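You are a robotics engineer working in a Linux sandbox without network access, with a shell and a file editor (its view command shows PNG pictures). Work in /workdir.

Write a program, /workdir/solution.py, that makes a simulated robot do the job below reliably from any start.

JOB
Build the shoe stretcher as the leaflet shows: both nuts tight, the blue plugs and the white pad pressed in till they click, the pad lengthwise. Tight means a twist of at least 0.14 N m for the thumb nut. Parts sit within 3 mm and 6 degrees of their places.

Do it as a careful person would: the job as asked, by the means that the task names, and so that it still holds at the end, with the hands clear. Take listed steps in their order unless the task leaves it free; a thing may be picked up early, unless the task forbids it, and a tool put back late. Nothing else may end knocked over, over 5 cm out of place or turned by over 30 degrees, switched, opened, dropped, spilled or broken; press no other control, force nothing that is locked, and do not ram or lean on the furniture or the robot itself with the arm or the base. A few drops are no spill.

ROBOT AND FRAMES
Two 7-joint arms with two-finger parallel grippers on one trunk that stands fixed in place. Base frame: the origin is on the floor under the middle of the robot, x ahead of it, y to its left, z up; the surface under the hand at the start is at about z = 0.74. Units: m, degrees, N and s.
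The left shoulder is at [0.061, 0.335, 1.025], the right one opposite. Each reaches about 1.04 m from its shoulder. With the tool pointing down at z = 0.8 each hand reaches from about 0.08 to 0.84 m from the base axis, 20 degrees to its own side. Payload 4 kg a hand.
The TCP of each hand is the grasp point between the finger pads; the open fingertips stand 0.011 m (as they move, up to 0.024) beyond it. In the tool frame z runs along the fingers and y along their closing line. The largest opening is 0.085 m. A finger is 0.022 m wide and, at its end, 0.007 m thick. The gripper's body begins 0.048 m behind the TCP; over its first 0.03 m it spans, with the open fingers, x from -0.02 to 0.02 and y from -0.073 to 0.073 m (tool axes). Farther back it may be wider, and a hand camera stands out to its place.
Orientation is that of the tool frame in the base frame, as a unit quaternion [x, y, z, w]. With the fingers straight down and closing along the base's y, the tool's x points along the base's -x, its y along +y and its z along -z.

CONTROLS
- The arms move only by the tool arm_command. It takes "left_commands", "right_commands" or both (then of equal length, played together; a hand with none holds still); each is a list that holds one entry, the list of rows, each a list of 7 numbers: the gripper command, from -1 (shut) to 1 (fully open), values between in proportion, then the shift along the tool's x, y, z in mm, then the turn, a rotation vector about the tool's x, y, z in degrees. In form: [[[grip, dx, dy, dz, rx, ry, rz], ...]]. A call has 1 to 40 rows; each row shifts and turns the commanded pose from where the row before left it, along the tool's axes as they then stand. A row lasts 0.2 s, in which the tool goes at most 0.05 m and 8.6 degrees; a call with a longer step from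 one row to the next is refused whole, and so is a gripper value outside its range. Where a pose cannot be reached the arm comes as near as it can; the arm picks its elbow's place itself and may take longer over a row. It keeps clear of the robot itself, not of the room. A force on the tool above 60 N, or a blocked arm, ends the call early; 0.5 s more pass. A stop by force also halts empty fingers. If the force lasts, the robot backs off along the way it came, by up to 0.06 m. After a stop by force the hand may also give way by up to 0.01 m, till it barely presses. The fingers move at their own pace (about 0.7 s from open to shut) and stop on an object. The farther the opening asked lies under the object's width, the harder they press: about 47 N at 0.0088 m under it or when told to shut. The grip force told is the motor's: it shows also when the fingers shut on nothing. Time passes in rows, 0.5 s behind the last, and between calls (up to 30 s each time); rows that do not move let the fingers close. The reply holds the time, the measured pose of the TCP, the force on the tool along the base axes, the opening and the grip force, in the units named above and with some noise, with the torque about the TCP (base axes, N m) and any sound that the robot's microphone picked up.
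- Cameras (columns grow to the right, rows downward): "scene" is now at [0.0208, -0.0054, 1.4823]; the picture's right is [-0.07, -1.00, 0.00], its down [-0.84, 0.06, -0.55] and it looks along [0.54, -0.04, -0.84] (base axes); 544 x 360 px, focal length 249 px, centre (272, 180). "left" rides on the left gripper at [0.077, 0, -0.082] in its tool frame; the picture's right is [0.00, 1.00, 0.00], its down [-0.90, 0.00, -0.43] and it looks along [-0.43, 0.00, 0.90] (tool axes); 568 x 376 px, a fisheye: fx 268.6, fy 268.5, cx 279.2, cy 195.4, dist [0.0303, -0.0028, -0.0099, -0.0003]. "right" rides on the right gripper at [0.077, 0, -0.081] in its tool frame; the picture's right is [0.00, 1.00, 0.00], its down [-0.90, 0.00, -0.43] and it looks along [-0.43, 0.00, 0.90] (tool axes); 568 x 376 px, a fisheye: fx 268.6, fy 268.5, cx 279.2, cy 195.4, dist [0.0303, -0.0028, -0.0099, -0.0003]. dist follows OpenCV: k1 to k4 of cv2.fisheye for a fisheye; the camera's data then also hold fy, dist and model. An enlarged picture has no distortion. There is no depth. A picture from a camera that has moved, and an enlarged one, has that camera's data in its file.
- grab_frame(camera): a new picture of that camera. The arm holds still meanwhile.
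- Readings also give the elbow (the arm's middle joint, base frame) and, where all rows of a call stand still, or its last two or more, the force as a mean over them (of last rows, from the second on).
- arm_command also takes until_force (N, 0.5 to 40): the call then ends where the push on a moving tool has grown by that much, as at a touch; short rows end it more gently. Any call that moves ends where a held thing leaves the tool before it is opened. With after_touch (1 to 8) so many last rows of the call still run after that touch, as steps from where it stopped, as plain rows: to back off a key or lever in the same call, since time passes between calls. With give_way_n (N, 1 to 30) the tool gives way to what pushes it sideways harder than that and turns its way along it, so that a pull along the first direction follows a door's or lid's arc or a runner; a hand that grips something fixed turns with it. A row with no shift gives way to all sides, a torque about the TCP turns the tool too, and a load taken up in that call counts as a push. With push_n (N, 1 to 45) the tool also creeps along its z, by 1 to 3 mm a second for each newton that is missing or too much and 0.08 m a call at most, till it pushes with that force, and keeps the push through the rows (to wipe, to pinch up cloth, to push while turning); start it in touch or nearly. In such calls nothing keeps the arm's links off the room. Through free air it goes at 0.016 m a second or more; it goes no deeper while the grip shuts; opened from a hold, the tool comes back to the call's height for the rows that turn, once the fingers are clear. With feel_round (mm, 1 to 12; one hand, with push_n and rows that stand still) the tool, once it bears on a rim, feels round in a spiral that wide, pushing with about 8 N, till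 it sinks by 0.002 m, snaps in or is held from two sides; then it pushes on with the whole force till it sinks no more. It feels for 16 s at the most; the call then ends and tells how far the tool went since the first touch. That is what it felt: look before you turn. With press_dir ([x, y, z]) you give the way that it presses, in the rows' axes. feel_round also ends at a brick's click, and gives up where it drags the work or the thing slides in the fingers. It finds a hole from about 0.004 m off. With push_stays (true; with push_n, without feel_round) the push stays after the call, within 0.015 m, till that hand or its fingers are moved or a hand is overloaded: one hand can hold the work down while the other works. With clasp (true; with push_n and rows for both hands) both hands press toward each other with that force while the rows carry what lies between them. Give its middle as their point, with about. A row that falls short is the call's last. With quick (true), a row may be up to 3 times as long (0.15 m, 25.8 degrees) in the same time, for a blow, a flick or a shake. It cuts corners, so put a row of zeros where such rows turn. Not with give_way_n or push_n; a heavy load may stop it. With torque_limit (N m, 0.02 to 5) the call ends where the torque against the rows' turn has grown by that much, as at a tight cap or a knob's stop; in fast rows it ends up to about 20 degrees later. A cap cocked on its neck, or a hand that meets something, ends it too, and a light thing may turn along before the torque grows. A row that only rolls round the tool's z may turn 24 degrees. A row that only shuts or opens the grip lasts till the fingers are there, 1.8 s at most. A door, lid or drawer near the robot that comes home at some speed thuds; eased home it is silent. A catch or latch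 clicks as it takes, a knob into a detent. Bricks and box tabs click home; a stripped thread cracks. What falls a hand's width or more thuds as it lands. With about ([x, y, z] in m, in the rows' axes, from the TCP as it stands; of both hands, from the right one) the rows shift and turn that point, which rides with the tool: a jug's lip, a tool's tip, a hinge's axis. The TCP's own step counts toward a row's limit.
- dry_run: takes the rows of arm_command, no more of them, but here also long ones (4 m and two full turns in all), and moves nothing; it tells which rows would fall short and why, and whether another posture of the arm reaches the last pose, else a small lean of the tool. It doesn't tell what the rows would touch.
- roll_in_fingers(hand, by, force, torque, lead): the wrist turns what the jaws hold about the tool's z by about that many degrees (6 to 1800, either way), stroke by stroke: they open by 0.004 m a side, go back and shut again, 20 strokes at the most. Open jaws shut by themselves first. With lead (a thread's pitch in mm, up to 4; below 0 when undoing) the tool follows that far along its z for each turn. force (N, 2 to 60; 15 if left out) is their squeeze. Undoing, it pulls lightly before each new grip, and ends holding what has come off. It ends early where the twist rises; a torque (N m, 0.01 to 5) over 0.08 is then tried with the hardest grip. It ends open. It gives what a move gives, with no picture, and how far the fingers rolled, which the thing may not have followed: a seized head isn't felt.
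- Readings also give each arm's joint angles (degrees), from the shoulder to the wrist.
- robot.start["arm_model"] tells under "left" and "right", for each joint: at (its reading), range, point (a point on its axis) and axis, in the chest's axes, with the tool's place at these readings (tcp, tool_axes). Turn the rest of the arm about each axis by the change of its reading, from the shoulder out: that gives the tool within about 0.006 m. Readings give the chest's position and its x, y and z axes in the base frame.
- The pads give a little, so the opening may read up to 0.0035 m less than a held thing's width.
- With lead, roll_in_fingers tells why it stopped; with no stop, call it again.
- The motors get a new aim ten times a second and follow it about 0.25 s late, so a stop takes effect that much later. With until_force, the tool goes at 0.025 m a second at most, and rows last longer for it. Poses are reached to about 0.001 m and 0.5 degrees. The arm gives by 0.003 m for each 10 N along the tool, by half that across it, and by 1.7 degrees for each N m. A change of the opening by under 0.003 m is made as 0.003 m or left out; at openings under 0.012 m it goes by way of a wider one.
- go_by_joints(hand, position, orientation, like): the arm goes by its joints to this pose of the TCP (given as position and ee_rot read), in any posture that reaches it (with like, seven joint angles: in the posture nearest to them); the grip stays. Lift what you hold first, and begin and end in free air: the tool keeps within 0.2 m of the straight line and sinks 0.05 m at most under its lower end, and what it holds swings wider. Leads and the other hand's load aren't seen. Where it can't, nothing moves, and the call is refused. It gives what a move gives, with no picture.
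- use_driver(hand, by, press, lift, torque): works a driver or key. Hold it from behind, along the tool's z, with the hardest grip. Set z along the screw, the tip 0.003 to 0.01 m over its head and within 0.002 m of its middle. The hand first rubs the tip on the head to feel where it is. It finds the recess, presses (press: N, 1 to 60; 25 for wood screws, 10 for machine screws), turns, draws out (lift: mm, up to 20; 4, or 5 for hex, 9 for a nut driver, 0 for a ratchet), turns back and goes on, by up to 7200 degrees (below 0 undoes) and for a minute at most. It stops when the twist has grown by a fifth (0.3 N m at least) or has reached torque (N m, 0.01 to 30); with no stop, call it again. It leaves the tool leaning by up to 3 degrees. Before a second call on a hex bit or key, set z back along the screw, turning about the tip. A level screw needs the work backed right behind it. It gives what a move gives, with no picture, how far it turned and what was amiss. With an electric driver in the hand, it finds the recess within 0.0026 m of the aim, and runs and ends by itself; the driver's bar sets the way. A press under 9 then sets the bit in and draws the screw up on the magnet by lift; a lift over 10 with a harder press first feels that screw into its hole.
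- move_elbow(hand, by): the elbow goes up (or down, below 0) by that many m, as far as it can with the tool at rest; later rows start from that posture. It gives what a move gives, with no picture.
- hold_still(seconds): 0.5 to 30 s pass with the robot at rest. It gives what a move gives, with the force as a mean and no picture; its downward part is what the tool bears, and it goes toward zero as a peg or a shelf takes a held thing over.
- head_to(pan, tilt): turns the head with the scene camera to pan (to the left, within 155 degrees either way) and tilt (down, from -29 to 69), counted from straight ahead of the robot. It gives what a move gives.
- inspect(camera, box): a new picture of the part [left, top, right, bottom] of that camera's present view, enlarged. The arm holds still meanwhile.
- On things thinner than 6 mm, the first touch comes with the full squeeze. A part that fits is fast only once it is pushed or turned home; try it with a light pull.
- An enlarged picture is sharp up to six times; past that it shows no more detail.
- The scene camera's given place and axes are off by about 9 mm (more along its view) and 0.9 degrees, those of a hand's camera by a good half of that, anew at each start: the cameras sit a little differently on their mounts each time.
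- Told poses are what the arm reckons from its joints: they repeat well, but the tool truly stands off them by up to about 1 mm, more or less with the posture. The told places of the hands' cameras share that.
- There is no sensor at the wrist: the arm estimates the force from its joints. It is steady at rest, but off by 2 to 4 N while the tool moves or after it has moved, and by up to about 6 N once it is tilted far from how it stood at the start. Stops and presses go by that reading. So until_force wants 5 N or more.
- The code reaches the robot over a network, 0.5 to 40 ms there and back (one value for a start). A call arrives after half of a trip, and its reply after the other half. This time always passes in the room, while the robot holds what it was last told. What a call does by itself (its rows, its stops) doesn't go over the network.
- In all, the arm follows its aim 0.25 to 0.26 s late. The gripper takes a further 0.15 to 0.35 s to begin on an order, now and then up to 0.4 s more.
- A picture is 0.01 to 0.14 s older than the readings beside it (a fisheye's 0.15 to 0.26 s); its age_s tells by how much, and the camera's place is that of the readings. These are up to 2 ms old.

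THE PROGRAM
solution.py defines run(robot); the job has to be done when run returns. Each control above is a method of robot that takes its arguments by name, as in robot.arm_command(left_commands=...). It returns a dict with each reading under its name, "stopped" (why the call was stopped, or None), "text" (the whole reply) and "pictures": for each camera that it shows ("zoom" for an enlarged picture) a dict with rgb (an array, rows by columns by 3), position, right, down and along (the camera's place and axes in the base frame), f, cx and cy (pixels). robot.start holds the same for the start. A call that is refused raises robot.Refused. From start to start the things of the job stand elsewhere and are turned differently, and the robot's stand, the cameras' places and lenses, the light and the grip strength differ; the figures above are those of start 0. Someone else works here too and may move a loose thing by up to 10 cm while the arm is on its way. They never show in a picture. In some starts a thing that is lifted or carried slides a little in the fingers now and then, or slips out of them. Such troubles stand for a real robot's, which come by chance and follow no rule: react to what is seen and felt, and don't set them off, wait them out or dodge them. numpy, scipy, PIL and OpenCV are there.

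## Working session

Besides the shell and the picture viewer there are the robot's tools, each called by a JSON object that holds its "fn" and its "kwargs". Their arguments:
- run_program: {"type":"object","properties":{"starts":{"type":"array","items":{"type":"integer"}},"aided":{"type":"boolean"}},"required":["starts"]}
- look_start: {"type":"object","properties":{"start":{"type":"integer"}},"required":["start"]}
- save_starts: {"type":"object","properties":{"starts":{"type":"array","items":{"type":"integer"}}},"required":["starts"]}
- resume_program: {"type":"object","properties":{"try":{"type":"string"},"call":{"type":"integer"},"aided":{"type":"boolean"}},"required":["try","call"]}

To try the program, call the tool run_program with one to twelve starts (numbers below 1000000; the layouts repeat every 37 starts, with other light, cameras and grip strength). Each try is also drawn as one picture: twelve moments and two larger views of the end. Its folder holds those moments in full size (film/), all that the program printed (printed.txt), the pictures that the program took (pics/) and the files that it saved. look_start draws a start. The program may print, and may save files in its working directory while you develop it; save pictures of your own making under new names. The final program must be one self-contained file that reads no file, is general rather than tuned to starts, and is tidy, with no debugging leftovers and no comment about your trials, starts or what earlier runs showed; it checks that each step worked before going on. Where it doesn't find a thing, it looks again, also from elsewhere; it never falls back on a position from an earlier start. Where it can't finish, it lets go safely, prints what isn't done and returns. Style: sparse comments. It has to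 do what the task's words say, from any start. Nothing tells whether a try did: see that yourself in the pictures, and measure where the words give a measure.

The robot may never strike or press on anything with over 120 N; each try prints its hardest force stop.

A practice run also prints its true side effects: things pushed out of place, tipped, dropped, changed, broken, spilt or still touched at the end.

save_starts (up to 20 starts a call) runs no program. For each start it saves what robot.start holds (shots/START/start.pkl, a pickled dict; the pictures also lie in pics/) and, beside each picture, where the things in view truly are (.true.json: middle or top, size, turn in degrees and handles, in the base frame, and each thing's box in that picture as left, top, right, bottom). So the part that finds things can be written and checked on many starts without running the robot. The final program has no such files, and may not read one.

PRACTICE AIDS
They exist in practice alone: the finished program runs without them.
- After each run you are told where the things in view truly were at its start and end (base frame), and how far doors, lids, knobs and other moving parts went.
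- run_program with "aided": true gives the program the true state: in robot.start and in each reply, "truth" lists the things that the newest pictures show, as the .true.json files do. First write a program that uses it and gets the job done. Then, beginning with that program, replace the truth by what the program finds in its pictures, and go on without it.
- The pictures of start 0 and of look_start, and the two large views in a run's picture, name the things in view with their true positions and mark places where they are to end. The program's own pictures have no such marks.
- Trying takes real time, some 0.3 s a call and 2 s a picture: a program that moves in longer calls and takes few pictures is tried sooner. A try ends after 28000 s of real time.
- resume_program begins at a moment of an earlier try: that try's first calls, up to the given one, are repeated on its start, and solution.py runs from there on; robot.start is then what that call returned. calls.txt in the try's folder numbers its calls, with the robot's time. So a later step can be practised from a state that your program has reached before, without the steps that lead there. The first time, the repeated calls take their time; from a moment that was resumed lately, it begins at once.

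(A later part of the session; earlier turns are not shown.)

View /workdir/v/a.png

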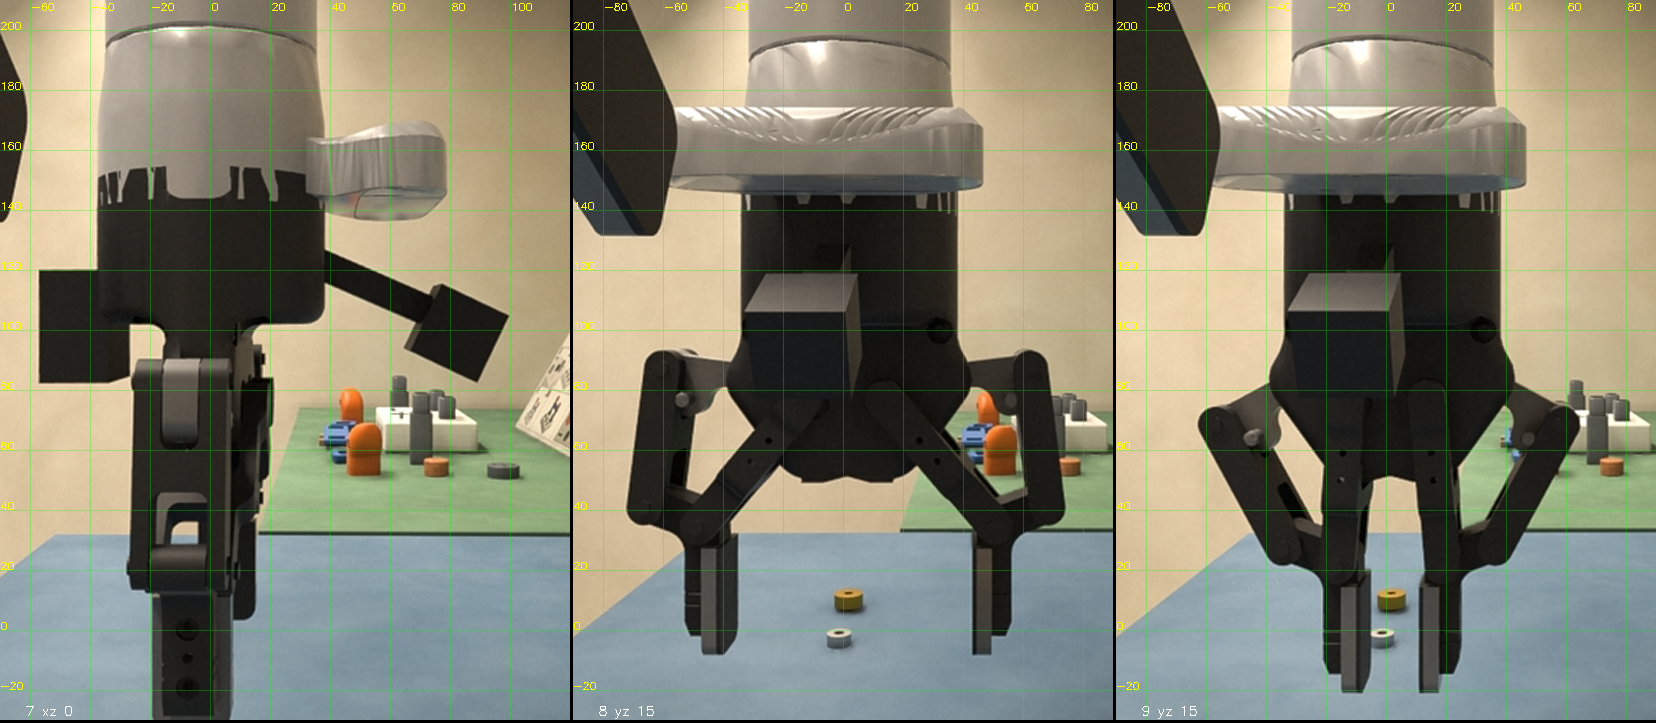

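```bash
cd /workdir; ls; ls runs; wc -l src/*.py dev/*.py
```

```text
dev
dev0.py
exp_base.py
mont.py
pics
quiet.py
runs
shots
solution.py
src
start0
tr.py
v
002_start1
003_start0
004_start0
005_start0
006_start0
007_start10
007_start12
007_start14
007_start3
007_start8
007_start9
008_start0
009_start0
   77 src/a_base.py
   57 src/b_kin.py
  172 src/c_vision.py
  212 src/d_shapes.py
  106 src/f_hand.py
   50 dev/ba.py
   20 dev/e1.py
   46 dev/fing.py
   15 dev/rec.py
   47 dev/tools.py
  802 total
```

```bash
cd /workdir; cat src/a_base.py src/b_kin.py src/c_vision.py
```

```text
import itertools

import cv2
import numpy as np
from scipy import ndimage
from scipy.spatial import ConvexHull, cKDTree
from scipy.spatial.transform import Rotation

# Lengths are in mm, angles in degrees; poses are 4 x 4 matrices.
TABLE = 740.0
HANDS = ("left", "right")
X, Y, Z = np.eye(3)


class Trouble(Exception):
    pass


def unit(v):
    v = np.asarray(v, float)
    return v / np.maximum(np.linalg.norm(v, axis=-1, keepdims=True), 1e-12)


def shift(x=0.0, y=0.0, z=0.0):
    T = np.eye(4)
    T[:3, 3] = x, y, z
    return T


def turn(axis, degrees=1.0):
    T = np.eye(4)
    T[:3, :3] = cv2.Rodrigues(np.radians(np.asarray(axis, float) * degrees))[0]
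    return T


def frame(origin, y, z):
    T = shift(*origin)
    T[:3, :3] = np.column_stack([np.cross(y, z), y, z])
    return T


def inv(T):
    return np.linalg.inv(T)


def apply(T, points):
    return np.asarray(points, float) @ T[:3, :3].T + T[:3, 3]


def rotvec(T):
    return Rotation.from_matrix(T[:3, :3]).as_rotvec(degrees=True)


def gap(A, B):
    return np.linalg.norm(A[:3, 3] - B[:3, 3]), np.linalg.norm(rotvec(inv(A) @ B))


def angle(a, b):
    return np.degrees(np.arccos(np.clip(unit(a) @ unit(b), -1, 1)))


def swing(a, b):
    return turn(unit(np.cross(a, b)), angle(a, b))


def heading(v):
    return np.degrees(np.arctan2(v[1], v[0]))


def wrap(degrees):
    return (degrees + 180) % 360 - 180


def pointing_down(position, yaw):
    return shift(*position) @ turn(Z, yaw) @ turn(X, 180)


# ---------------------------------------------------------------- arms

UPPER_ARM, FOREARM, WRIST = 420.8, 314.3, 309.5
LIMITS = np.array([175.0, 126.0, 175.0, 145.0, 175.0, 117.0, 175.0])
SIDE = {"left": 1, "right": -1}
JOINT_SIGNS = {"left": np.array([-1, 1, 1, 1, 1, 1, 1]), "right": np.array([1, 1, -1, 1, -1, 1, -1])}
SWIVELS = np.arange(-100.0, 101.0, 5.0)


def shoulder(hand):
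    return np.array([60.0, 330.0 * SIDE[hand], 1024.8])


def zyz(R, sign):
    return np.degrees(np.stack([np.arctan2(sign * R[:, 1, 2], sign * R[:, 0, 2]),
                                sign * np.arccos(np.clip(R[:, 2, 2], -1, 1)),
                                np.arctan2(sign * R[:, 2, 1], -sign * R[:, 2, 0])], 1))


def postures(hand, T):
    """Joint angles that give tool pose T, for each elbow swivel, with a cost (inf where unusable)."""
    S = shoulder(hand)
    span = T[:3, 3] - WRIST * T[:3, 2] - S
    d = np.linalg.norm(span)
    n = len(SWIVELS)
    if not 265 < d < 724:
        return np.zeros((n, 7)), np.full(n, np.inf)
    u = span / d
    up = unit(Z - u * u[2])
    out = np.outer(np.cos(np.radians(SWIVELS)), up) + np.outer(np.sin(np.radians(SWIVELS)), np.cross(up, u) * SIDE[hand])
    along = (d * d + UPPER_ARM ** 2 - FOREARM ** 2) / (2 * d)
    elbow = u * along + out * np.sqrt(UPPER_ARM ** 2 - along ** 2)
    upper, fore = elbow / UPPER_ARM, (span - elbow) / FOREARM
    hinge = unit(np.cross(upper, fore))
    bend = np.degrees(np.arccos((upper * fore).sum(1)))
    R3 = np.stack([np.cross(hinge, upper), hinge, upper], 2)
    R4 = np.stack([np.cross(hinge, fore), hinge, fore], 2)
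    wrist = zyz(R4.transpose(0, 2, 1) @ (T[:3, :3] * [-1, -1, 1]), 1)
    q = np.column_stack([zyz(R3, 1), bend, wrist]) * JOINT_SIGNS[hand]
    room = LIMITS - np.abs(q)
    elbow += S
    cost = ((SWIVELS - 10) / 50) ** 2 + (np.clip(1 - room / 30, 0, None) ** 2).sum(1) * 3 + (max(d - 680, 0) / 35) ** 2
    cost += np.clip(1 - q[:, [1, 5]] / 25, 0, None).sum(1) ** 2 * 4
    bad = (room.min(1) < 6) | (elbow[:, 2] < TABLE + 230) | (elbow[:, 1] * SIDE[hand] > 700)
    bad |= (elbow[:, 1] * SIDE[hand] < 170) & (elbow[:, 0] < 220)
    return q, np.where(bad, np.inf, cost)


def strain(hand, T):
    return postures(hand, T)[1].min()


def best_posture(hand, T):
    q, cost = postures(hand, T)
    return q[cost.argmin()]


# ---------------------------------------------------------------- pictures

CAMERA_AXES = frame([0, 0, 0], unit([-0.9028, 0, -0.43]), unit([-0.43, 0, 0.9028]))

# Weights on log RGB; each tone falls from the inside of an edge to its outside.
TONES = {"dark": (-0.33, -0.34, -0.33), "warm": (1.0, 0.0, -1.0), "blue": (-1.0, -0.4, 1.4), "red": (1.0, -1.0, 0.0),
         "pale": (1.6, 0.0, -1.2), "light": (0.33, 0.34, 0.33)}


class View:
    def __init__(self, picture, camera, tool, width):
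        self.rgb = np.asarray(picture["rgb"])
        self.f, self.centre = picture["f"], np.array([picture["cx"], picture["cy"]]) - 0.5
        self.camera, self.tool, self.width = camera, tool, width
        self.log = np.log(self.rgb.astype(np.float32) + 12)
        self.cache = {}

    @property
    def eye(self):
        return self.camera[:3, 3]

    def project(self, points):
        c = (points - self.eye) @ self.camera[:3, :3]
        return c[..., :2] / np.maximum(c[..., 2:], 1.0) * self.f + self.centre

    def on_plane(self, pixels, z):
        ray = (np.asarray(pixels, float) - self.centre) / self.f @ self.camera[:3, :2].T + self.camera[:3, 2]
        return self.eye + ray * (z - self.eye[2]) / np.minimum(ray[..., 2:], -1e-3)

    def scale(self, point):
        return self.f / max((point - self.eye) @ self.camera[:3, 2], 20.0)

    def holds(self, pixels, margin=3):
        return ((pixels > margin) & (pixels < np.array(self.rgb.shape[1::-1]) - 1 - margin)).all(-1)

    def tone(self, name, blur):
        key = name, round(blur * 2) / 2
        if key not in self.cache:
            self.cache[key] = cv2.GaussianBlur(self.log @ np.float32(TONES[name]), (0, 0), max(key[1], 0.8))
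        return self.cache[key]

    def fall(self, name, pixels, normals, blur):
        """How far the tone drops across each pixel along its normal."""
        step = normals * max(1.3 * blur, 1.5)
        flat = [(pixels + s).reshape(-1, pixels.shape[-2], 2).astype(np.float32) for s in (-step, step)]
        inner, outer = (cv2.remap(self.tone(name, blur), f, None, cv2.INTER_LINEAR, borderMode=cv2.BORDER_REPLICATE)
                        for f in flat)
        return (inner - outer).reshape(pixels.shape[:-1])


def in_picture(view, T, edges):
    """Pixels and outward normals of edge samples (rows of point, tangent, outward) under pose T."""
    points = apply(T, edges[:, 0])
    pixels = view.project(points)
    normals = unit(view.project(points + 0.1 * edges[:, 1] @ T[:3, :3].T) - pixels)[:, ::-1] * [1, -1]
    outward = view.project(points + 0.1 * edges[:, 2] @ T[:3, :3].T) - pixels
    return points, pixels, normals * np.sign((normals * outward).sum(1))[:, None]


def sweep(outline, views, T, offsets, blur_mm):
    """Score the outline at pose T moved by each offset."""
    total, count = np.zeros(len(offsets)), 0
    for view in views:
        for tone, edges in outline(view, T):
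            if len(edges):
                points, _, normals = in_picture(view, T, edges)
                pixels = view.project(points + offsets[:, None])
                fall = view.fall(tone, pixels, normals, blur_mm * view.scale(points.mean(0)))
                total += (np.tanh(fall / 0.35) * view.holds(pixels)).sum(1)
                count += len(edges)
    return total / max(count, 1)


def nudged(T, step, pivot):
    return shift(*(pivot + step[:3])) @ turn(step[3:]) @ shift(*-pivot) @ T


def edge_errors(outline, views, T, pivot, reach):
    """For each visible edge sample: its distance to the edge in the picture, its contrast and its Jacobian."""
    rows = [np.zeros((0, 9))]
    for view in views:
        for tone, edges in outline(view, T):
            points, pixels, normals = in_picture(view, T, edges)
            keep = view.holds(pixels)
            if not keep.any():
                continue
            points, pixels, normals = points[keep], pixels[keep], normals[keep]
            scale = view.scale(points.mean(0))
            span = max(reach * scale, 2.5)
            steps = np.linspace(-span, span, 61)
            fall = view.fall(tone, pixels[:, None] + normals[:, None] * steps[:, None], normals[:, None], max(1.0, span / 20))
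            best = (fall * (1 - 0.4 * (steps / span) ** 2)).argmax(1)
            contrast = fall[np.arange(len(best)), best] * (best % 60 > 0)
            moves = np.concatenate([np.broadcast_to(np.eye(3), (len(points), 3, 3)),
                                    np.radians(np.cross(np.eye(3), (points - pivot)[:, None]))], 1)
            slope = ((view.project(points[:, None] + 0.01 * moves) - pixels[:, None]) * normals[:, None]).sum(2) * 100
            rows.append(np.column_stack([steps[best] / scale, contrast, np.full(len(best), scale), slope / scale]))
    rows = np.concatenate(rows)
    return rows[:, 0], rows[:, 1], rows[:, 2], rows[:, 3:]


def refine(outline, views, T, slack, reaches=(4, 2, 1, 0.7), pivot=None):
    """Pull an outline onto the pictures' edges. Returns the pose and the share of the outline that is confirmed."""
    start, total = T, np.zeros(6)
    pivot = T[:3, 3] if pivot is None else pivot
    stiffness = np.diag(1 / np.square(slack, dtype=float))
    share = 0.0
    for reach in reaches:
        error, contrast, scale, slope = edge_errors(outline, views, T, pivot + total[:3], reach)
        if len(error) < 10:
            return T, 0.0
        trust = np.clip(contrast / 0.2, 0, 1) ** 2 * min(1.0, 40 / len(error)) / 0.15 ** 2
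        step = np.zeros(6)
        for width in np.geomspace(reach, reach / 5, 6):
            weight = trust / (1 + ((error - slope @ step) / np.maximum(width, 0.6 / scale)) ** 2) ** 2
            step = np.linalg.solve(slope.T * weight @ slope + stiffness, slope.T @ (weight * error) - stiffness @ total)
        total += step
        T = nudged(start, total, pivot)
        share = np.mean((np.abs(error - slope @ step) < np.maximum(0.5, 1.3 / scale)) & (contrast > 0.06))
    return T, share


def grid(*axes):
    return np.array(list(itertools.product(*axes)), float)


def line_edge(a, b, outward, count):
    a, b = np.array(a, float), np.array(b, float)
    return np.array([[a + (b - a) * t, unit(b - a), outward] for t in np.linspace(0, 1, count)])


# ---------------------------------------------------------------- the gripper

OPEN = 85.2

# Edges of a fingertip: x across, y outward from the pad's face, z from the tip.
FINGER_EDGES = np.concatenate([line_edge(*edge, 12) for edge in (
    ((-6, 0.19, 0.34), (6, 0.19, 0.34), (0, -1, 1)),
    ((-10.93, 0.19, -6), (-10.93, 0.19, -35), (-1, -1, 0)),
    ((10.09, 1.5, -1.65), (10.09, 6, -1.65), (1, 0, 1)),
    ((11.13, 6.79, -5), (11.13, 6.79, -10), (1, 1, 0)),
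    ((11.13, 6.79, -14), (11.13, 6.79, -35), (-1, -1, 0)),
    ((-11.18, 0.5, -37.1), (-11.18, 2.8, -37.1), (-1, 0, -1)),
    ((10.92, 2, -37.1), (10.92, 6, -37.1), (0, 0, 1)),
    ((7.16, 13.76, -25), (7.16, 13.76, -34), (1, 1, 0)))])


def fingertip(width):
    """How far the fingertips stand beyond the TCP at this opening."""
    return np.sqrt(57.49 ** 2 - (width / 2 - 5.7) ** 2) - 33.0


def finger_outline(view, T):
    edges = FINGER_EDGES.copy()
    edges[:, 0] += [0, view.width / 2, fingertip(view.width)]
    return [("dark", np.concatenate([edges, edges * [1, -1, 1]]))]


def gripper_boxes(width):
    """The hand as boxes in the tool frame, each a low and a high corner; the two pads come first."""
    y, z = width / 2, fingertip(width)
    fingers = [((-11, y, z - 37), (11, y + 7, z)),
               ((-7.5, y + 7, z - 40), (7.5, y + 14, z - 12)),
               ((-17, y + 1, z - 58), (17, y + 20, z - 42)),
               ((-12, y + 14, z - 66), (12, y + 36, z - 46)),
               ((-20, min(y, 22), -95), (20, max(y + 32, 60), z - 58))]
    boxes = [box for low, high in fingers
             for box in ((low, high), ((low[0], -high[1], low[2]), (high[0], -low[1], high[2])))]
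    return np.array(boxes + [((-38, -44, -150), (38, 44, -64)), ((30, -22, -125), (102, 22, -66)),
                             ((-47, -47, -330), (47, 47, -140)), ((0, -48, -180), (80, 48, -135))], float)
```

```bash
cd /workdir; cat src/d_shapes.py src/f_hand.py; cat dev/rec.py dev/e1.py dev/tools.py
```

```text
# ---------------------------------------------------------------- shapes

def ray_span(planes, eye, points):
    """Where the rays from eye (0) to points (1) enter and leave a convex body."""
    rate = (points - eye) @ planes[:, :3].T
    with np.errstate(divide="ignore", invalid="ignore"):
        t = -(planes[:, :3] @ eye + planes[:, 3]) / rate
    return np.where(rate < 0, t, 0).max(1), np.where(rate >= 0, t, np.inf).min(1)


def behind_boxes(boxes, eye, points):
    t = (boxes[:, :, None] - eye) / (points - eye + 1e-9)
    enter, leave = t.min(1).max(2), t.max(1).min(2)
    return ((enter < leave) & (enter < 1) & (leave > 0)).any(0)


class Solid:
    """A convex body. With a tone, its silhouette is looked for in pictures."""

    def __init__(self, points, tone=None):
        hull = ConvexHull(points)
        self.tone, self.corners, self.faces = tone, hull.points[hull.vertices], hull.points[hull.simplices]
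        self.planes = np.unique(hull.equations.round(4), axis=0)
        folds = [(i, j, np.delete(hull.simplices[i], k)) for i, row in enumerate(hull.neighbors) for k, j in enumerate(row)
                 if i < j and not np.allclose(hull.equations[i], hull.equations[j], atol=1e-4)]
        self.sides = np.array([hull.equations[[i, j]] for i, j, _ in folds])
        self.ends = np.array([hull.points[ends] for _, _, ends in folds])

    def rim(self, eye, spacing):
        facing = self.sides @ np.append(eye, 1) > 0
        on_rim = facing[:, 0] != facing[:, 1]
        ends, outward = self.ends[on_rim], unit(self.sides[on_rim, :, :3].sum(1))
        run = ends[:, 1] - ends[:, 0]
        across = np.cross(run, unit(ends[:, 0] - eye))
        seen = np.append(0, np.cumsum(np.linalg.norm(across, axis=1) + 1e-6))
        place = np.interp(np.arange(spacing / 2, seen[-1], spacing), seen, np.arange(len(seen)))
        k = place.astype(int)
        outward = unit(across) * np.sign((across * outward).sum(1))[:, None]
        return np.stack([ends[k, 0] + run[k] * (place - k)[:, None], unit(run[k]), outward[k]], 1)

    def surface(self, spacing):
        points = []
        for a, b, c in self.faces:
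            n = int(max(np.linalg.norm(b - a), np.linalg.norm(c - a)) / spacing) + 1
            u, v = np.nonzero(np.add.outer(np.arange(n + 1), np.arange(n + 1)) <= n)
            points.append(a + np.outer(u / n, b - a) + np.outer(v / n, c - a))
        points = np.concatenate([self.corners, *points])
        return points[np.unique((points / spacing).round(), axis=0, return_index=True)[1]]


def circle(radius, count):
    a = np.arange(count) * 2 * np.pi / count
    return radius * np.column_stack([np.cos(a), np.sin(a)])


def block(x, y, z, tone=None):
    return Solid(grid(x, y, z), tone)


def loft(outline, levels, tone=None, T=np.eye(4)):
    """A solid from an outline scaled at each level (height, x scale, y scale)."""
    return Solid(apply(T, [(x * sx, y * sy, z) for z, sx, sy in levels for x, y in outline]), tone)


def lathe(profile, tone=None, T=np.eye(4), sides=20):
    return loft(circle(1, sides), [(z, r, r) for z, r in profile], tone, T)


def round_mark(tone, centre, radius, count=20, facing=1, hollow=False):
    out = np.column_stack([circle(1, count), np.zeros(count)])
    return tone, np.stack([centre + radius * out, np.cross(Z, out), -out if hollow else out], 1), Z * facing


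def path_mark(tone, corners, z, spacing):
    """Edges along a counterclockwise path on an upward face."""
    lines = []
    for a, b in itertools.pairwise(np.array([(x, y, z) for x, y in corners], float)):
        along, count = unit(b - a), int(np.linalg.norm(b - a) / spacing) + 2
        lines.append(line_edge(a + 2 * along, b - 2 * along, np.cross(along, Z), count))
    return tone, np.concatenate(lines), Z


class Shape:
    """`rests` are the faces it can lie on, the usual one first; `spins` are the turns about z that leave it the same."""

    def __init__(self, name, solids, marks=(), rests=(-Z,), spacing=3.0, spins=(0,)):
        self.name, self.solids, self.marks, self.spacing, self.spins = name, solids, marks, spacing, spins
        self.corners = np.concatenate([solid.corners for solid in solids])
        self.centre = (self.corners.min(0) + self.corners.max(0)) / 2
        self.radius = np.linalg.norm(self.corners - self.centre, axis=1).max()
        self.cloud = np.concatenate([solid.surface(3 if self.radius < 200 else 12) for solid in solids])
        self.rests = [self.lying_on(unit(down)) for down in rests]

    def lying_on(self, down):
        T = (turn(X, 180) if down[2] > 0.999 else swing(down, -Z)) @ shift(*-self.centre)
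        return shift(0, 0, -apply(T, self.corners)[:, 2].min()) @ T

    def edges(self, eye):
        """What can be seen from eye, in the shape's frame, as (tone, samples)."""
        found = [(solid.tone, solid.rim(eye, self.spacing), solid) for solid in self.solids if solid.tone]
        found += [(tone, edges, None) for tone, edges, facing in self.marks if unit(eye - edges[0, 0]) @ facing > 0.25]
        groups = {}
        for tone, edges, owner in found:
            for solid in self.solids:
                if solid is not owner and len(self.solids) > 1:
                    enter, leave = ray_span(solid.planes, eye, edges[:, 0] + 0.7 * edges[:, 2])
                    edges = edges[(enter > leave) | ((enter > 0.995) & (owner is None))]
            groups.setdefault(tone, []).append(edges)
        return [(tone, np.concatenate(edges)) for tone, edges in groups.items()]


ROUND = tuple(range(0, 360, 30))
STUD_X, STUD_Y, STUD_TOP, DECK = 65.0, 24.0, 62.0, 4.0
SOCKETS = ((64.0, 3.0), (108.0, -3.0))


def make_bar():
    pins = [lathe([(4, 3), (top - 2, 3), (top, 1.8)], T=shift(x, y * side), sides=10)
            for x, y, top in ((STUD_X, STUD_Y, STUD_TOP), (105, 24, 17), (-75, 14, 28)) for side in (1, -1)]
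    forks = [block((x - 4, x + 4), (-7.5, 7.5), (4, 24)) for x in (-129, 93)]
    return Shape("stretcher bar", [block((-135, 51), (-20, 20), (0, DECK)), block((51, 135), (-34, 34), (0, DECK))] + pins + forks,
                 [path_mark("warm", [(51.2, -21), (51.2, -33.8), (134.8, -33.8), (134.8, 33.8), (51.2, 33.8), (51.2, 21)], 3.8, 3),
                  path_mark("warm", [(50, 19.8), (-134.8, 19.8)], 3.8, 5), path_mark("warm", [(-134.8, -19.8), (50, -19.8)], 3.8, 5),
                  path_mark("warm", [(-134.8, 19.8), (-134.8, -19.8)], 3.8, 2)])


def make_spindle():
    T = turn(Y, 90)
    return Shape("spindle", [lathe([(-175.5, 8), (-169.5, 11), (-125.5, 11), (-119.5, 8)], "red", T),
                             lathe([(-106.5, 7), (-101.5, 7)], "warm", T), lathe([(-119.5, 4), (140.5, 4)], None, T, 10),
                             lathe([(140.5, 6.4), (144, 6.4), (175.5, 2.7)], "warm", T)], rests=[(0.022, 0, -1)])


def make_toe(name, side):
    outline = [(0, 0), (0, 30), (40, 36.8), (72, 39), (98, 37), (123, 32), (143, 24), (156, 12), (160, 0)]
    levels = [(0, 0.985, 0.935), (5, 1, 1), (19, 0.99, 1), (28, 0.953, 0.955), (34, 0.89, 0.85)]
    marks = [round_mark("dark", [0, 0, 34], 3.55, 30), round_mark("dark", [0, 0, 0], 3.55, facing=-1)]
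    for x, y in SOCKETS:
        marks += [round_mark("dark", [x, y * side, 34], 6.5), round_mark("dark", [x, y * side, 34], 2.9, 12)]
    return Shape(name, [loft([(x, y * side) for x, y in outline], levels, "warm", shift(-14, -16 * side))], marks,
                 rests=[-Z, -Y * side, Z, (-0.069, side, 0), -X], spacing=5)


def make_heel():
    outline = [(x, y * side) for x, y in ((29, 27), (-9.5, 28), (-23.5, 22), (-29, 12)) for side in (1, -1)]
    levels = [(z, s, s) for z, s in ((0, 0.95), (5, 1), (30, 1), (40, 0.93), (46, 0.8))]
    marks = [round_mark("dark", [0, y, z], 3.6, 24, facing) for y in (14, -14) for z, facing in ((46, 1), (0, -1))]
    return Shape("heel block", [loft(outline, levels, "warm", shift(-2.5))], marks,
                 rests=[-Z, Z, X, (0.026, 1, 0), (0.026, -1, 0), -X])


def make_ring(name, radius, height, bore):
    marks = [round_mark(tone, [0, 0, z], r, count, facing) for z, facing in ((height, 1), (0, -1))
             for tone, r, count in (("pale", radius, 36), ("dark", bore, 18))]
    return Shape(name, [lathe([(0, radius), (height, radius)], sides=24)], marks, spins=ROUND)


def make_pad():
    quarter = ((17, 0), (16.3, 4.2), (14, 7.4), (11.3, 8.9), (7.8, 9.5))
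    outline = [(x * sx, y * sy) for x, y in quarter for sx in (1, -1) for sy in (1, -1)]
    levels = [(z, s, s) for z, s in ((0, 1), (8, 1), (12, 0.87), (14.5, 0.6))]
    return Shape("instep pad", [loft(outline, levels, "pale"), lathe(STEM, "pale")], rests=[Z, Y, -Y], spacing=1.5, spins=(0, 180))


STEM = [(-9, 1.4), (-7, 2.5), (0, 2.5)]
BAR, SPINDLE, HEEL, PAD = make_bar(), make_spindle(), make_heel(), make_pad()
LEFT_TOE, RIGHT_TOE = make_toe("left toe half", 1), make_toe("right toe half", -1)
SPACER, NUT = make_ring("spacer ring", 8, 8, 3.6), make_ring("thumb nut", 10.75, 12, 3.3)
PLATE = Shape("link plate", [block((-10.9, 10.9), (-34.9, 34.9), (0, 4.8), "dark")], spacing=2.5, spins=(0, 180))
PLUG = Shape("pressure plug", [lathe([(0, 8), (8, 8), (11.3, 6.2), (13, 3)], "blue"), lathe(STEM, "blue")],
             rests=[X], spacing=1.2, spins=ROUND)
RACK = Shape("rack", [block((-88, 88), (-19.5, 19.5), (0, 22), "warm")], spacing=6, spins=(0, 180))
CRADLE = Shape("cradle", [block((-16, 16), y, (0, 10), "warm") for y in ((-15, -9), (9, 15))], spacing=2, spins=(0, 180))
REST = Shape("spindle rest", [block((x - 8, x + 8), (-18, 18), (0, 21)) for x in (-93, 111)] + [block((-93, 111), (-7, 7), (0, 4))])
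LEAFLET = Shape("leaflet", [Solid([(x, y, z) for x, z in ((0, 0), (96, 265), (193, 0)) for y in (-210, 210)])],
                [("pale", np.concatenate([line_edge((0, -205, 0), (0, 205, 0), -X, 40)]
                                         + [line_edge((2, y, 5), (33, y, 90), Y * y / 210, 12) for y in (-210, 210)]), unit([-1, 0, 1]))])


class Thing:
    def __init__(self, shape, pose):
        self.shape, self.pose = shape, pose

    @property
    def centre(self):
        return apply(self.pose, self.shape.centre)

    @property
    def cloud(self):
        return apply(self.pose, self.shape.cloud)

    def hides(self, eye, points):
        back = inv(self.pose)
        spans = [ray_span(solid.planes, apply(back, eye), apply(back, points)) for solid in self.shape.solids]
        return np.any([(enter < leave) & (enter < 1) for enter, leave in spans], 0)


def outline_of(shape, screens=()):
    """The outline of a shape as far as the fingers and the things in `screens` leave it visible."""
    def outline(view, T):
        back, boxes = inv(view.tool), gripper_boxes(view.width)[:11]
        groups = []
        for tone, edges in shape.edges(apply(inv(T), view.eye)):
            points = apply(T, edges[:, 0] + edges[:, 2])
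            hidden = behind_boxes(boxes, apply(back, view.eye), apply(back, points))
            for thing in screens:
                hidden |= thing.hides(view.eye, points)
            groups.append((tone, edges[~hidden]))
        return groups
    return outline


# ---------------------------------------------------------------- moving a hand

def lean_and_yaw(hand, T, roll):
    """Split an orientation into a lean from straight down and a yaw, unwound to suit wrist roll angle `roll`."""
    lean = swing(-Z, T[:3, 2])
    yaw = heading((inv(lean) @ T)[:3, 0])
    expected = heading(T[:3, 3] - WRIST * T[:3, 2] - shoulder(hand)) - SIDE[hand] * roll
    return rotvec(lean), expected + wrap(yaw - expected)


def between(A, B, step_mm, step_deg):
    far, turned = gap(A, B)
    count = int(max(far / step_mm, turned / step_deg)) + 1
    spin = rotvec(inv(A) @ B)
    return [shift(*(B[:3, 3] - A[:3, 3]) * t) @ A @ turn(spin, t) for t in np.arange(1, count + 1) / count]


class Hand:
    def __init__(self, robot, name):
        self.robot, self.name, self.reply = robot, name, robot.start
        self.opening = OPEN
        self.error = np.eye(4)
        camera = self.told_camera(robot.start["pictures"][name])
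        tool = camera @ inv(CAMERA_AXES)
        tool[:3, 3] = self.reading("position") * 1000
        self.told_mount = self.mount = inv(tool) @ camera

    @staticmethod
    def told_camera(picture):
        along = unit(picture["along"])
        return frame(np.array(picture["position"]) * 1000, unit(np.cross(along, picture["right"])), along)

    def reading(self, what):
        return np.array(self.reply[f"{self.name}_{what}"], float)

    @property
    def pose(self):
        T = shift(*self.reading("position") * 1000)
        T[:3, :3] = Rotation.from_quat(self.reading("ee_rot")).as_matrix()
        return T @ self.error

    @property
    def width(self):
        return float(self.reading("width")) * 1000

    def rows(self, poses):
        grip = float(np.clip(self.opening / 42.5 - 1, -1, 1))
        told = [T @ inv(self.error) for T in [self.pose, *poses]]
        steps = [inv(A) @ B for A, B in zip(told, told[1:])]
        return [[grip, *map(float, S[:3, 3]), *map(float, rotvec(S))] for S in steps]

    def follow(self, poses, settle=0, **options):
        """Play the poses as rows; returns why the arm stopped, or None."""
        rows = self.rows([*poses, *[poses[-1] if poses else self.pose] * settle])
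        for first in range(0, len(rows), 40):
            self.reply = self.robot.arm_command(**{f"{self.name}_commands": [rows[first:first + 40]]}, **options)
            if self.reply["stopped"]:
                break
        return self.reply["stopped"]

    def move(self, goal, step=40.0, settle=0, **options):
        return self.follow(between(self.pose, goal, step, 8.0), settle, **options)

    def set_opening(self, opening, settle=1):
        self.opening = opening
        self.follow([], settle)

    def arc(self, start, goal, step=40.0):
        """Poses from start to goal that turn the way the wrist joint allows."""
        lean0, yaw0 = lean_and_yaw(self.name, start, self.reading("joint angles")[6])
        lean1, yaw1 = lean_and_yaw(self.name, goal, best_posture(self.name, goal)[6])
        count = int(max(gap(start, goal)[0] / step, (np.linalg.norm(lean1 - lean0) + abs(yaw1 - yaw0)) / 8)) + 1
        return [shift(*(start[:3, 3] * (1 - t) + goal[:3, 3] * t)) @ turn(lean0 * (1 - t) + lean1 * t)
                @ pointing_down([0, 0, 0], yaw0 * (1 - t) + yaw1 * t) for t in np.arange(1, count + 1) / count]

    def shoot(self, target, radius):
        """An enlarged picture of the ball of this radius around target."""
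        lens = self.robot.start["pictures"][self.name]
        c = apply(inv(self.pose @ self.mount), target)
        centre = np.array([lens["cx"], lens["cy"]]) + lens["f"] * np.radians(angle(c, Z)) * unit(c[:2])
        half = max(lens["f"] * np.arctan(radius / np.linalg.norm(c)), 30)
        size = np.array(lens["rgb"].shape[1::-1])
        centre = np.clip(centre, np.minimum(half, size / 2), np.maximum(size - half, size / 2))
        box = [int(v) for v in (*np.maximum(centre - half, 0), *np.minimum(centre + half, size))]
        picture = self.robot.inspect(camera=self.name, box=box)["pictures"]["zoom"]
        tool = self.told_camera(picture) @ inv(self.told_mount) @ self.error
        return View(picture, tool @ self.mount, tool, OPEN if self.width > 84 else self.width)

    def find_mount(self):
        """Measure where the camera truly sits from how it sees the fingers."""
        self.set_opening(OPEN, 2)
        views = [self.shoot(apply(self.pose, [0, y, -6]), 27) for y in (-46, 46)]
        self.set_opening(30, 3)
        views.append(self.shoot(apply(self.pose, [0, 0, 4]), 36))
        self.set_opening(OPEN)
        for view in views:
            view.camera = self.mount
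        offsets = grid(range(-14, 15, 2), range(-14, 15, 2), range(-27, 28, 3)) @ self.mount[:3, :3].T
        ranked = offsets[np.argsort(-sweep(finger_outline, views, np.eye(4), offsets, 0.8))[:6]]
        T, share = max((refine(finger_outline, views, shift(*offset), (9, 9, 9, 2, 2, 2), (2, 1, 0.6, 0.3, 0.3))
                        for offset in ranked), key=lambda fit: fit[1])
        if share > 0.7:
            self.mount = inv(T) @ self.mount
        return share > 0.7



import pickle as _pk, builtins as _b
np.set_printoptions(precision=2, suppress=True, linewidth=200)
def dbg(*a):
    with open('out.txt', 'a') as f:
        _b.print(*a, file=f)
_N = [0]
_shoot = Hand.shoot
def _rec_shoot(self, target, radius):
    v = _shoot(self, target, radius)
    _N[0] += 1; v.n = _N[0]
    with open('views.pkl', 'ab') as f:
        _pk.dump(dict(n=v.n, hand=self.name, f=v.f, cx=v.centre[0] + .5, cy=v.centre[1] + .5, camera=v.camera, tool=v.tool, width=v.width, target=np.array(target), radius=radius, mount=self.mount, error=self.error, q=self.reading('joint angles')), f)
    return v
Hand.shoot = _rec_shoot

def cam_pose(h,target,dist,yaw,obl=0,side=0):
    C=pointing_down(target,yaw)@turn(Y,25.47+obl)@CAMERA_AXES@turn(Y,side)@shift(0,0,-dist)
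    return C@inv(h.mount)
def go(h,T,safe=900):
    if not np.isfinite(strain(h.name,T)): dbg('skip'); return False
    A=h.pose; z=max(safe,min(A[2,3],T[2,3]))
    A2=shift(0,0,max(0,z-A[2,3]))@A; T2=shift(0,0,max(0,z-T[2,3]))@T
    s=h.follow(between(A,A2,40,8)+h.arc(A2,T2)+between(T2,T,40,8),3)
    dbg(h.name,np.round(gap(h.pose,T),1),s,h.reading('joint angles'))
    return True
def survey(L,R):
    for h in (L,R):
        go(h,cam_pose(h,[450,450*SIDE[h.name],TABLE],450,0),1060)
    for h in (L,R):
        s=SIDE[h.name]
        go(h,cam_pose(h,[730,450*s,TABLE],450,0))
        dbg(h.find_mount(),h.mount[:3,3])
        for x,y in ((730,450),(730,150),(450,150),(450,450)):
            p=[x,y*s,TABLE]; go(h,cam_pose(h,p,450,0)); h.shoot(p,292)
import glob,pickle,os,sys
for _f in sorted(glob.glob('/workdir/src/*.py')): exec(compile(open(_f).read(),_f,'exec'))
np.set_printoptions(precision=2,suppress=True,linewidth=200)
class Views(dict):
    def __init__(s,d):
        s.files=sorted(glob.glob(d+'/pics/*zoom.png'),key=lambda f:int(os.path.basename(f).split('_')[0])); s.meta={}
        with open(d+'/views.pkl','rb') as f:
            while True:
                try: m=pickle.load(f)
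                except EOFError: break
                s.meta[m['n']]=m
        s.files=s.files[-len(s.meta):]
    def __missing__(s,n):
        m=s.meta[n]; v=View(dict(m,rgb=cv2.imread(s.files[n-1])[...,::-1].copy()),m['camera'],m['tool'],m['width']); v.m=m; v.n=n
        return v
def rect(v,T,ax,lim,at,k=6,g=10):
    (a0,a1),(b0,b1)=lim
    A,B=np.meshgrid(np.arange(a0,a1,1/k),np.arange(b1,b0,-1/k))
    P=np.zeros(A.shape+(3,)); i,j='xyz'.index(ax[0]),'xyz'.index(ax[1]); P[...,i]=A;P[...,j]=B;P[...,3-i-j]=at
    u=v.project(apply(T,P)).astype(np.float32); im=cv2.remap(v.rgb,u,None,cv2.INTER_CUBIC); o=im.copy()
    for a in range(int(np.ceil(a0/g))*g,int(a1),g): cv2.line(o,(int(round((a-a0)*k)),0),(int(round((a-a0)*k)),9999),(0,255,0),1)
    for b in range(int(np.ceil(b0/g))*g,int(b1),g): cv2.line(o,(0,int(round((b1-b)*k))),(9999,int(round((b1-b)*k))),(0,255,0),1)
    im=cv2.addWeighted(im,0.7,o,0.3,0)
    for a in range(int(np.ceil(a0/g))*g,int(a1),g): cv2.putText(im,str(a),(int((a-a0)*k)+1,10),0,0.35,(255,255,0))
    for b in range(int(np.ceil(b0/g))*g,int(b1),g): cv2.putText(im,str(b),(0,int((b1-b)*k)-1),0,0.35,(255,255,0))
    cv2.putText(im,f'{v.n} {ax} {at}',(25,im.shape[0]-5),0,0.45,(255,255,255))
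    return im
def sheet(ims,out='/workdir/v/a.png',W=1700):
    x=y=h=0;pos=[]
    for i in ims:
        if x+i.shape[1]>W and x: x=0;y+=h;h=0
        pos.append((x,y)); x+=i.shape[1]+3; h=max(h,i.shape[0]+3)
    M=np.zeros((y+h,max(p[0]+i.shape[1] for p,i in zip(pos,ims)),3),np.uint8)
    for (x,y),i in zip(pos,ims): M[y:y+i.shape[0],x:x+i.shape[1]]=i
    cv2.imwrite(out,M[...,::-1])
def at(x,y,yaw,z=TABLE): return shift(x,y,z)@turn(Z,yaw)
def overlay(v,items,crop=None,size=420,screens=()):
    im=v.rgb
    if crop is None: x0=y0=0; k=size/568
    else:
        u=v.project(apply(items[0][1],items[0][0].corners)); c=(u.min(0)+u.max(0))/2; h=min(np.ptp(u,axis=0).max()/2*crop,284); c=np.clip(c,h,568-h); x0,y0=c-h; k=size/2/h
    im=cv2.warpAffine(im,np.array([[k,0,-x0*k],[0,k,-y0*k]]),(size,size),flags=cv2.INTER_CUBIC)
    for sh,T in items:
        for tone,e in outline_of(sh,screens)(v,T):
            for u in v.project(apply(T,e[:,0])): cv2.circle(im,tuple(((u-[x0,y0])*k*16).round().astype(int)),10,(0,255,0) if tone!='dark' else (255,0,255),-1,cv2.LINE_AA,4)
    cv2.putText(im,str(getattr(v,'n','')),(3,14),0,0.5,(255,255,0))
    return im
```

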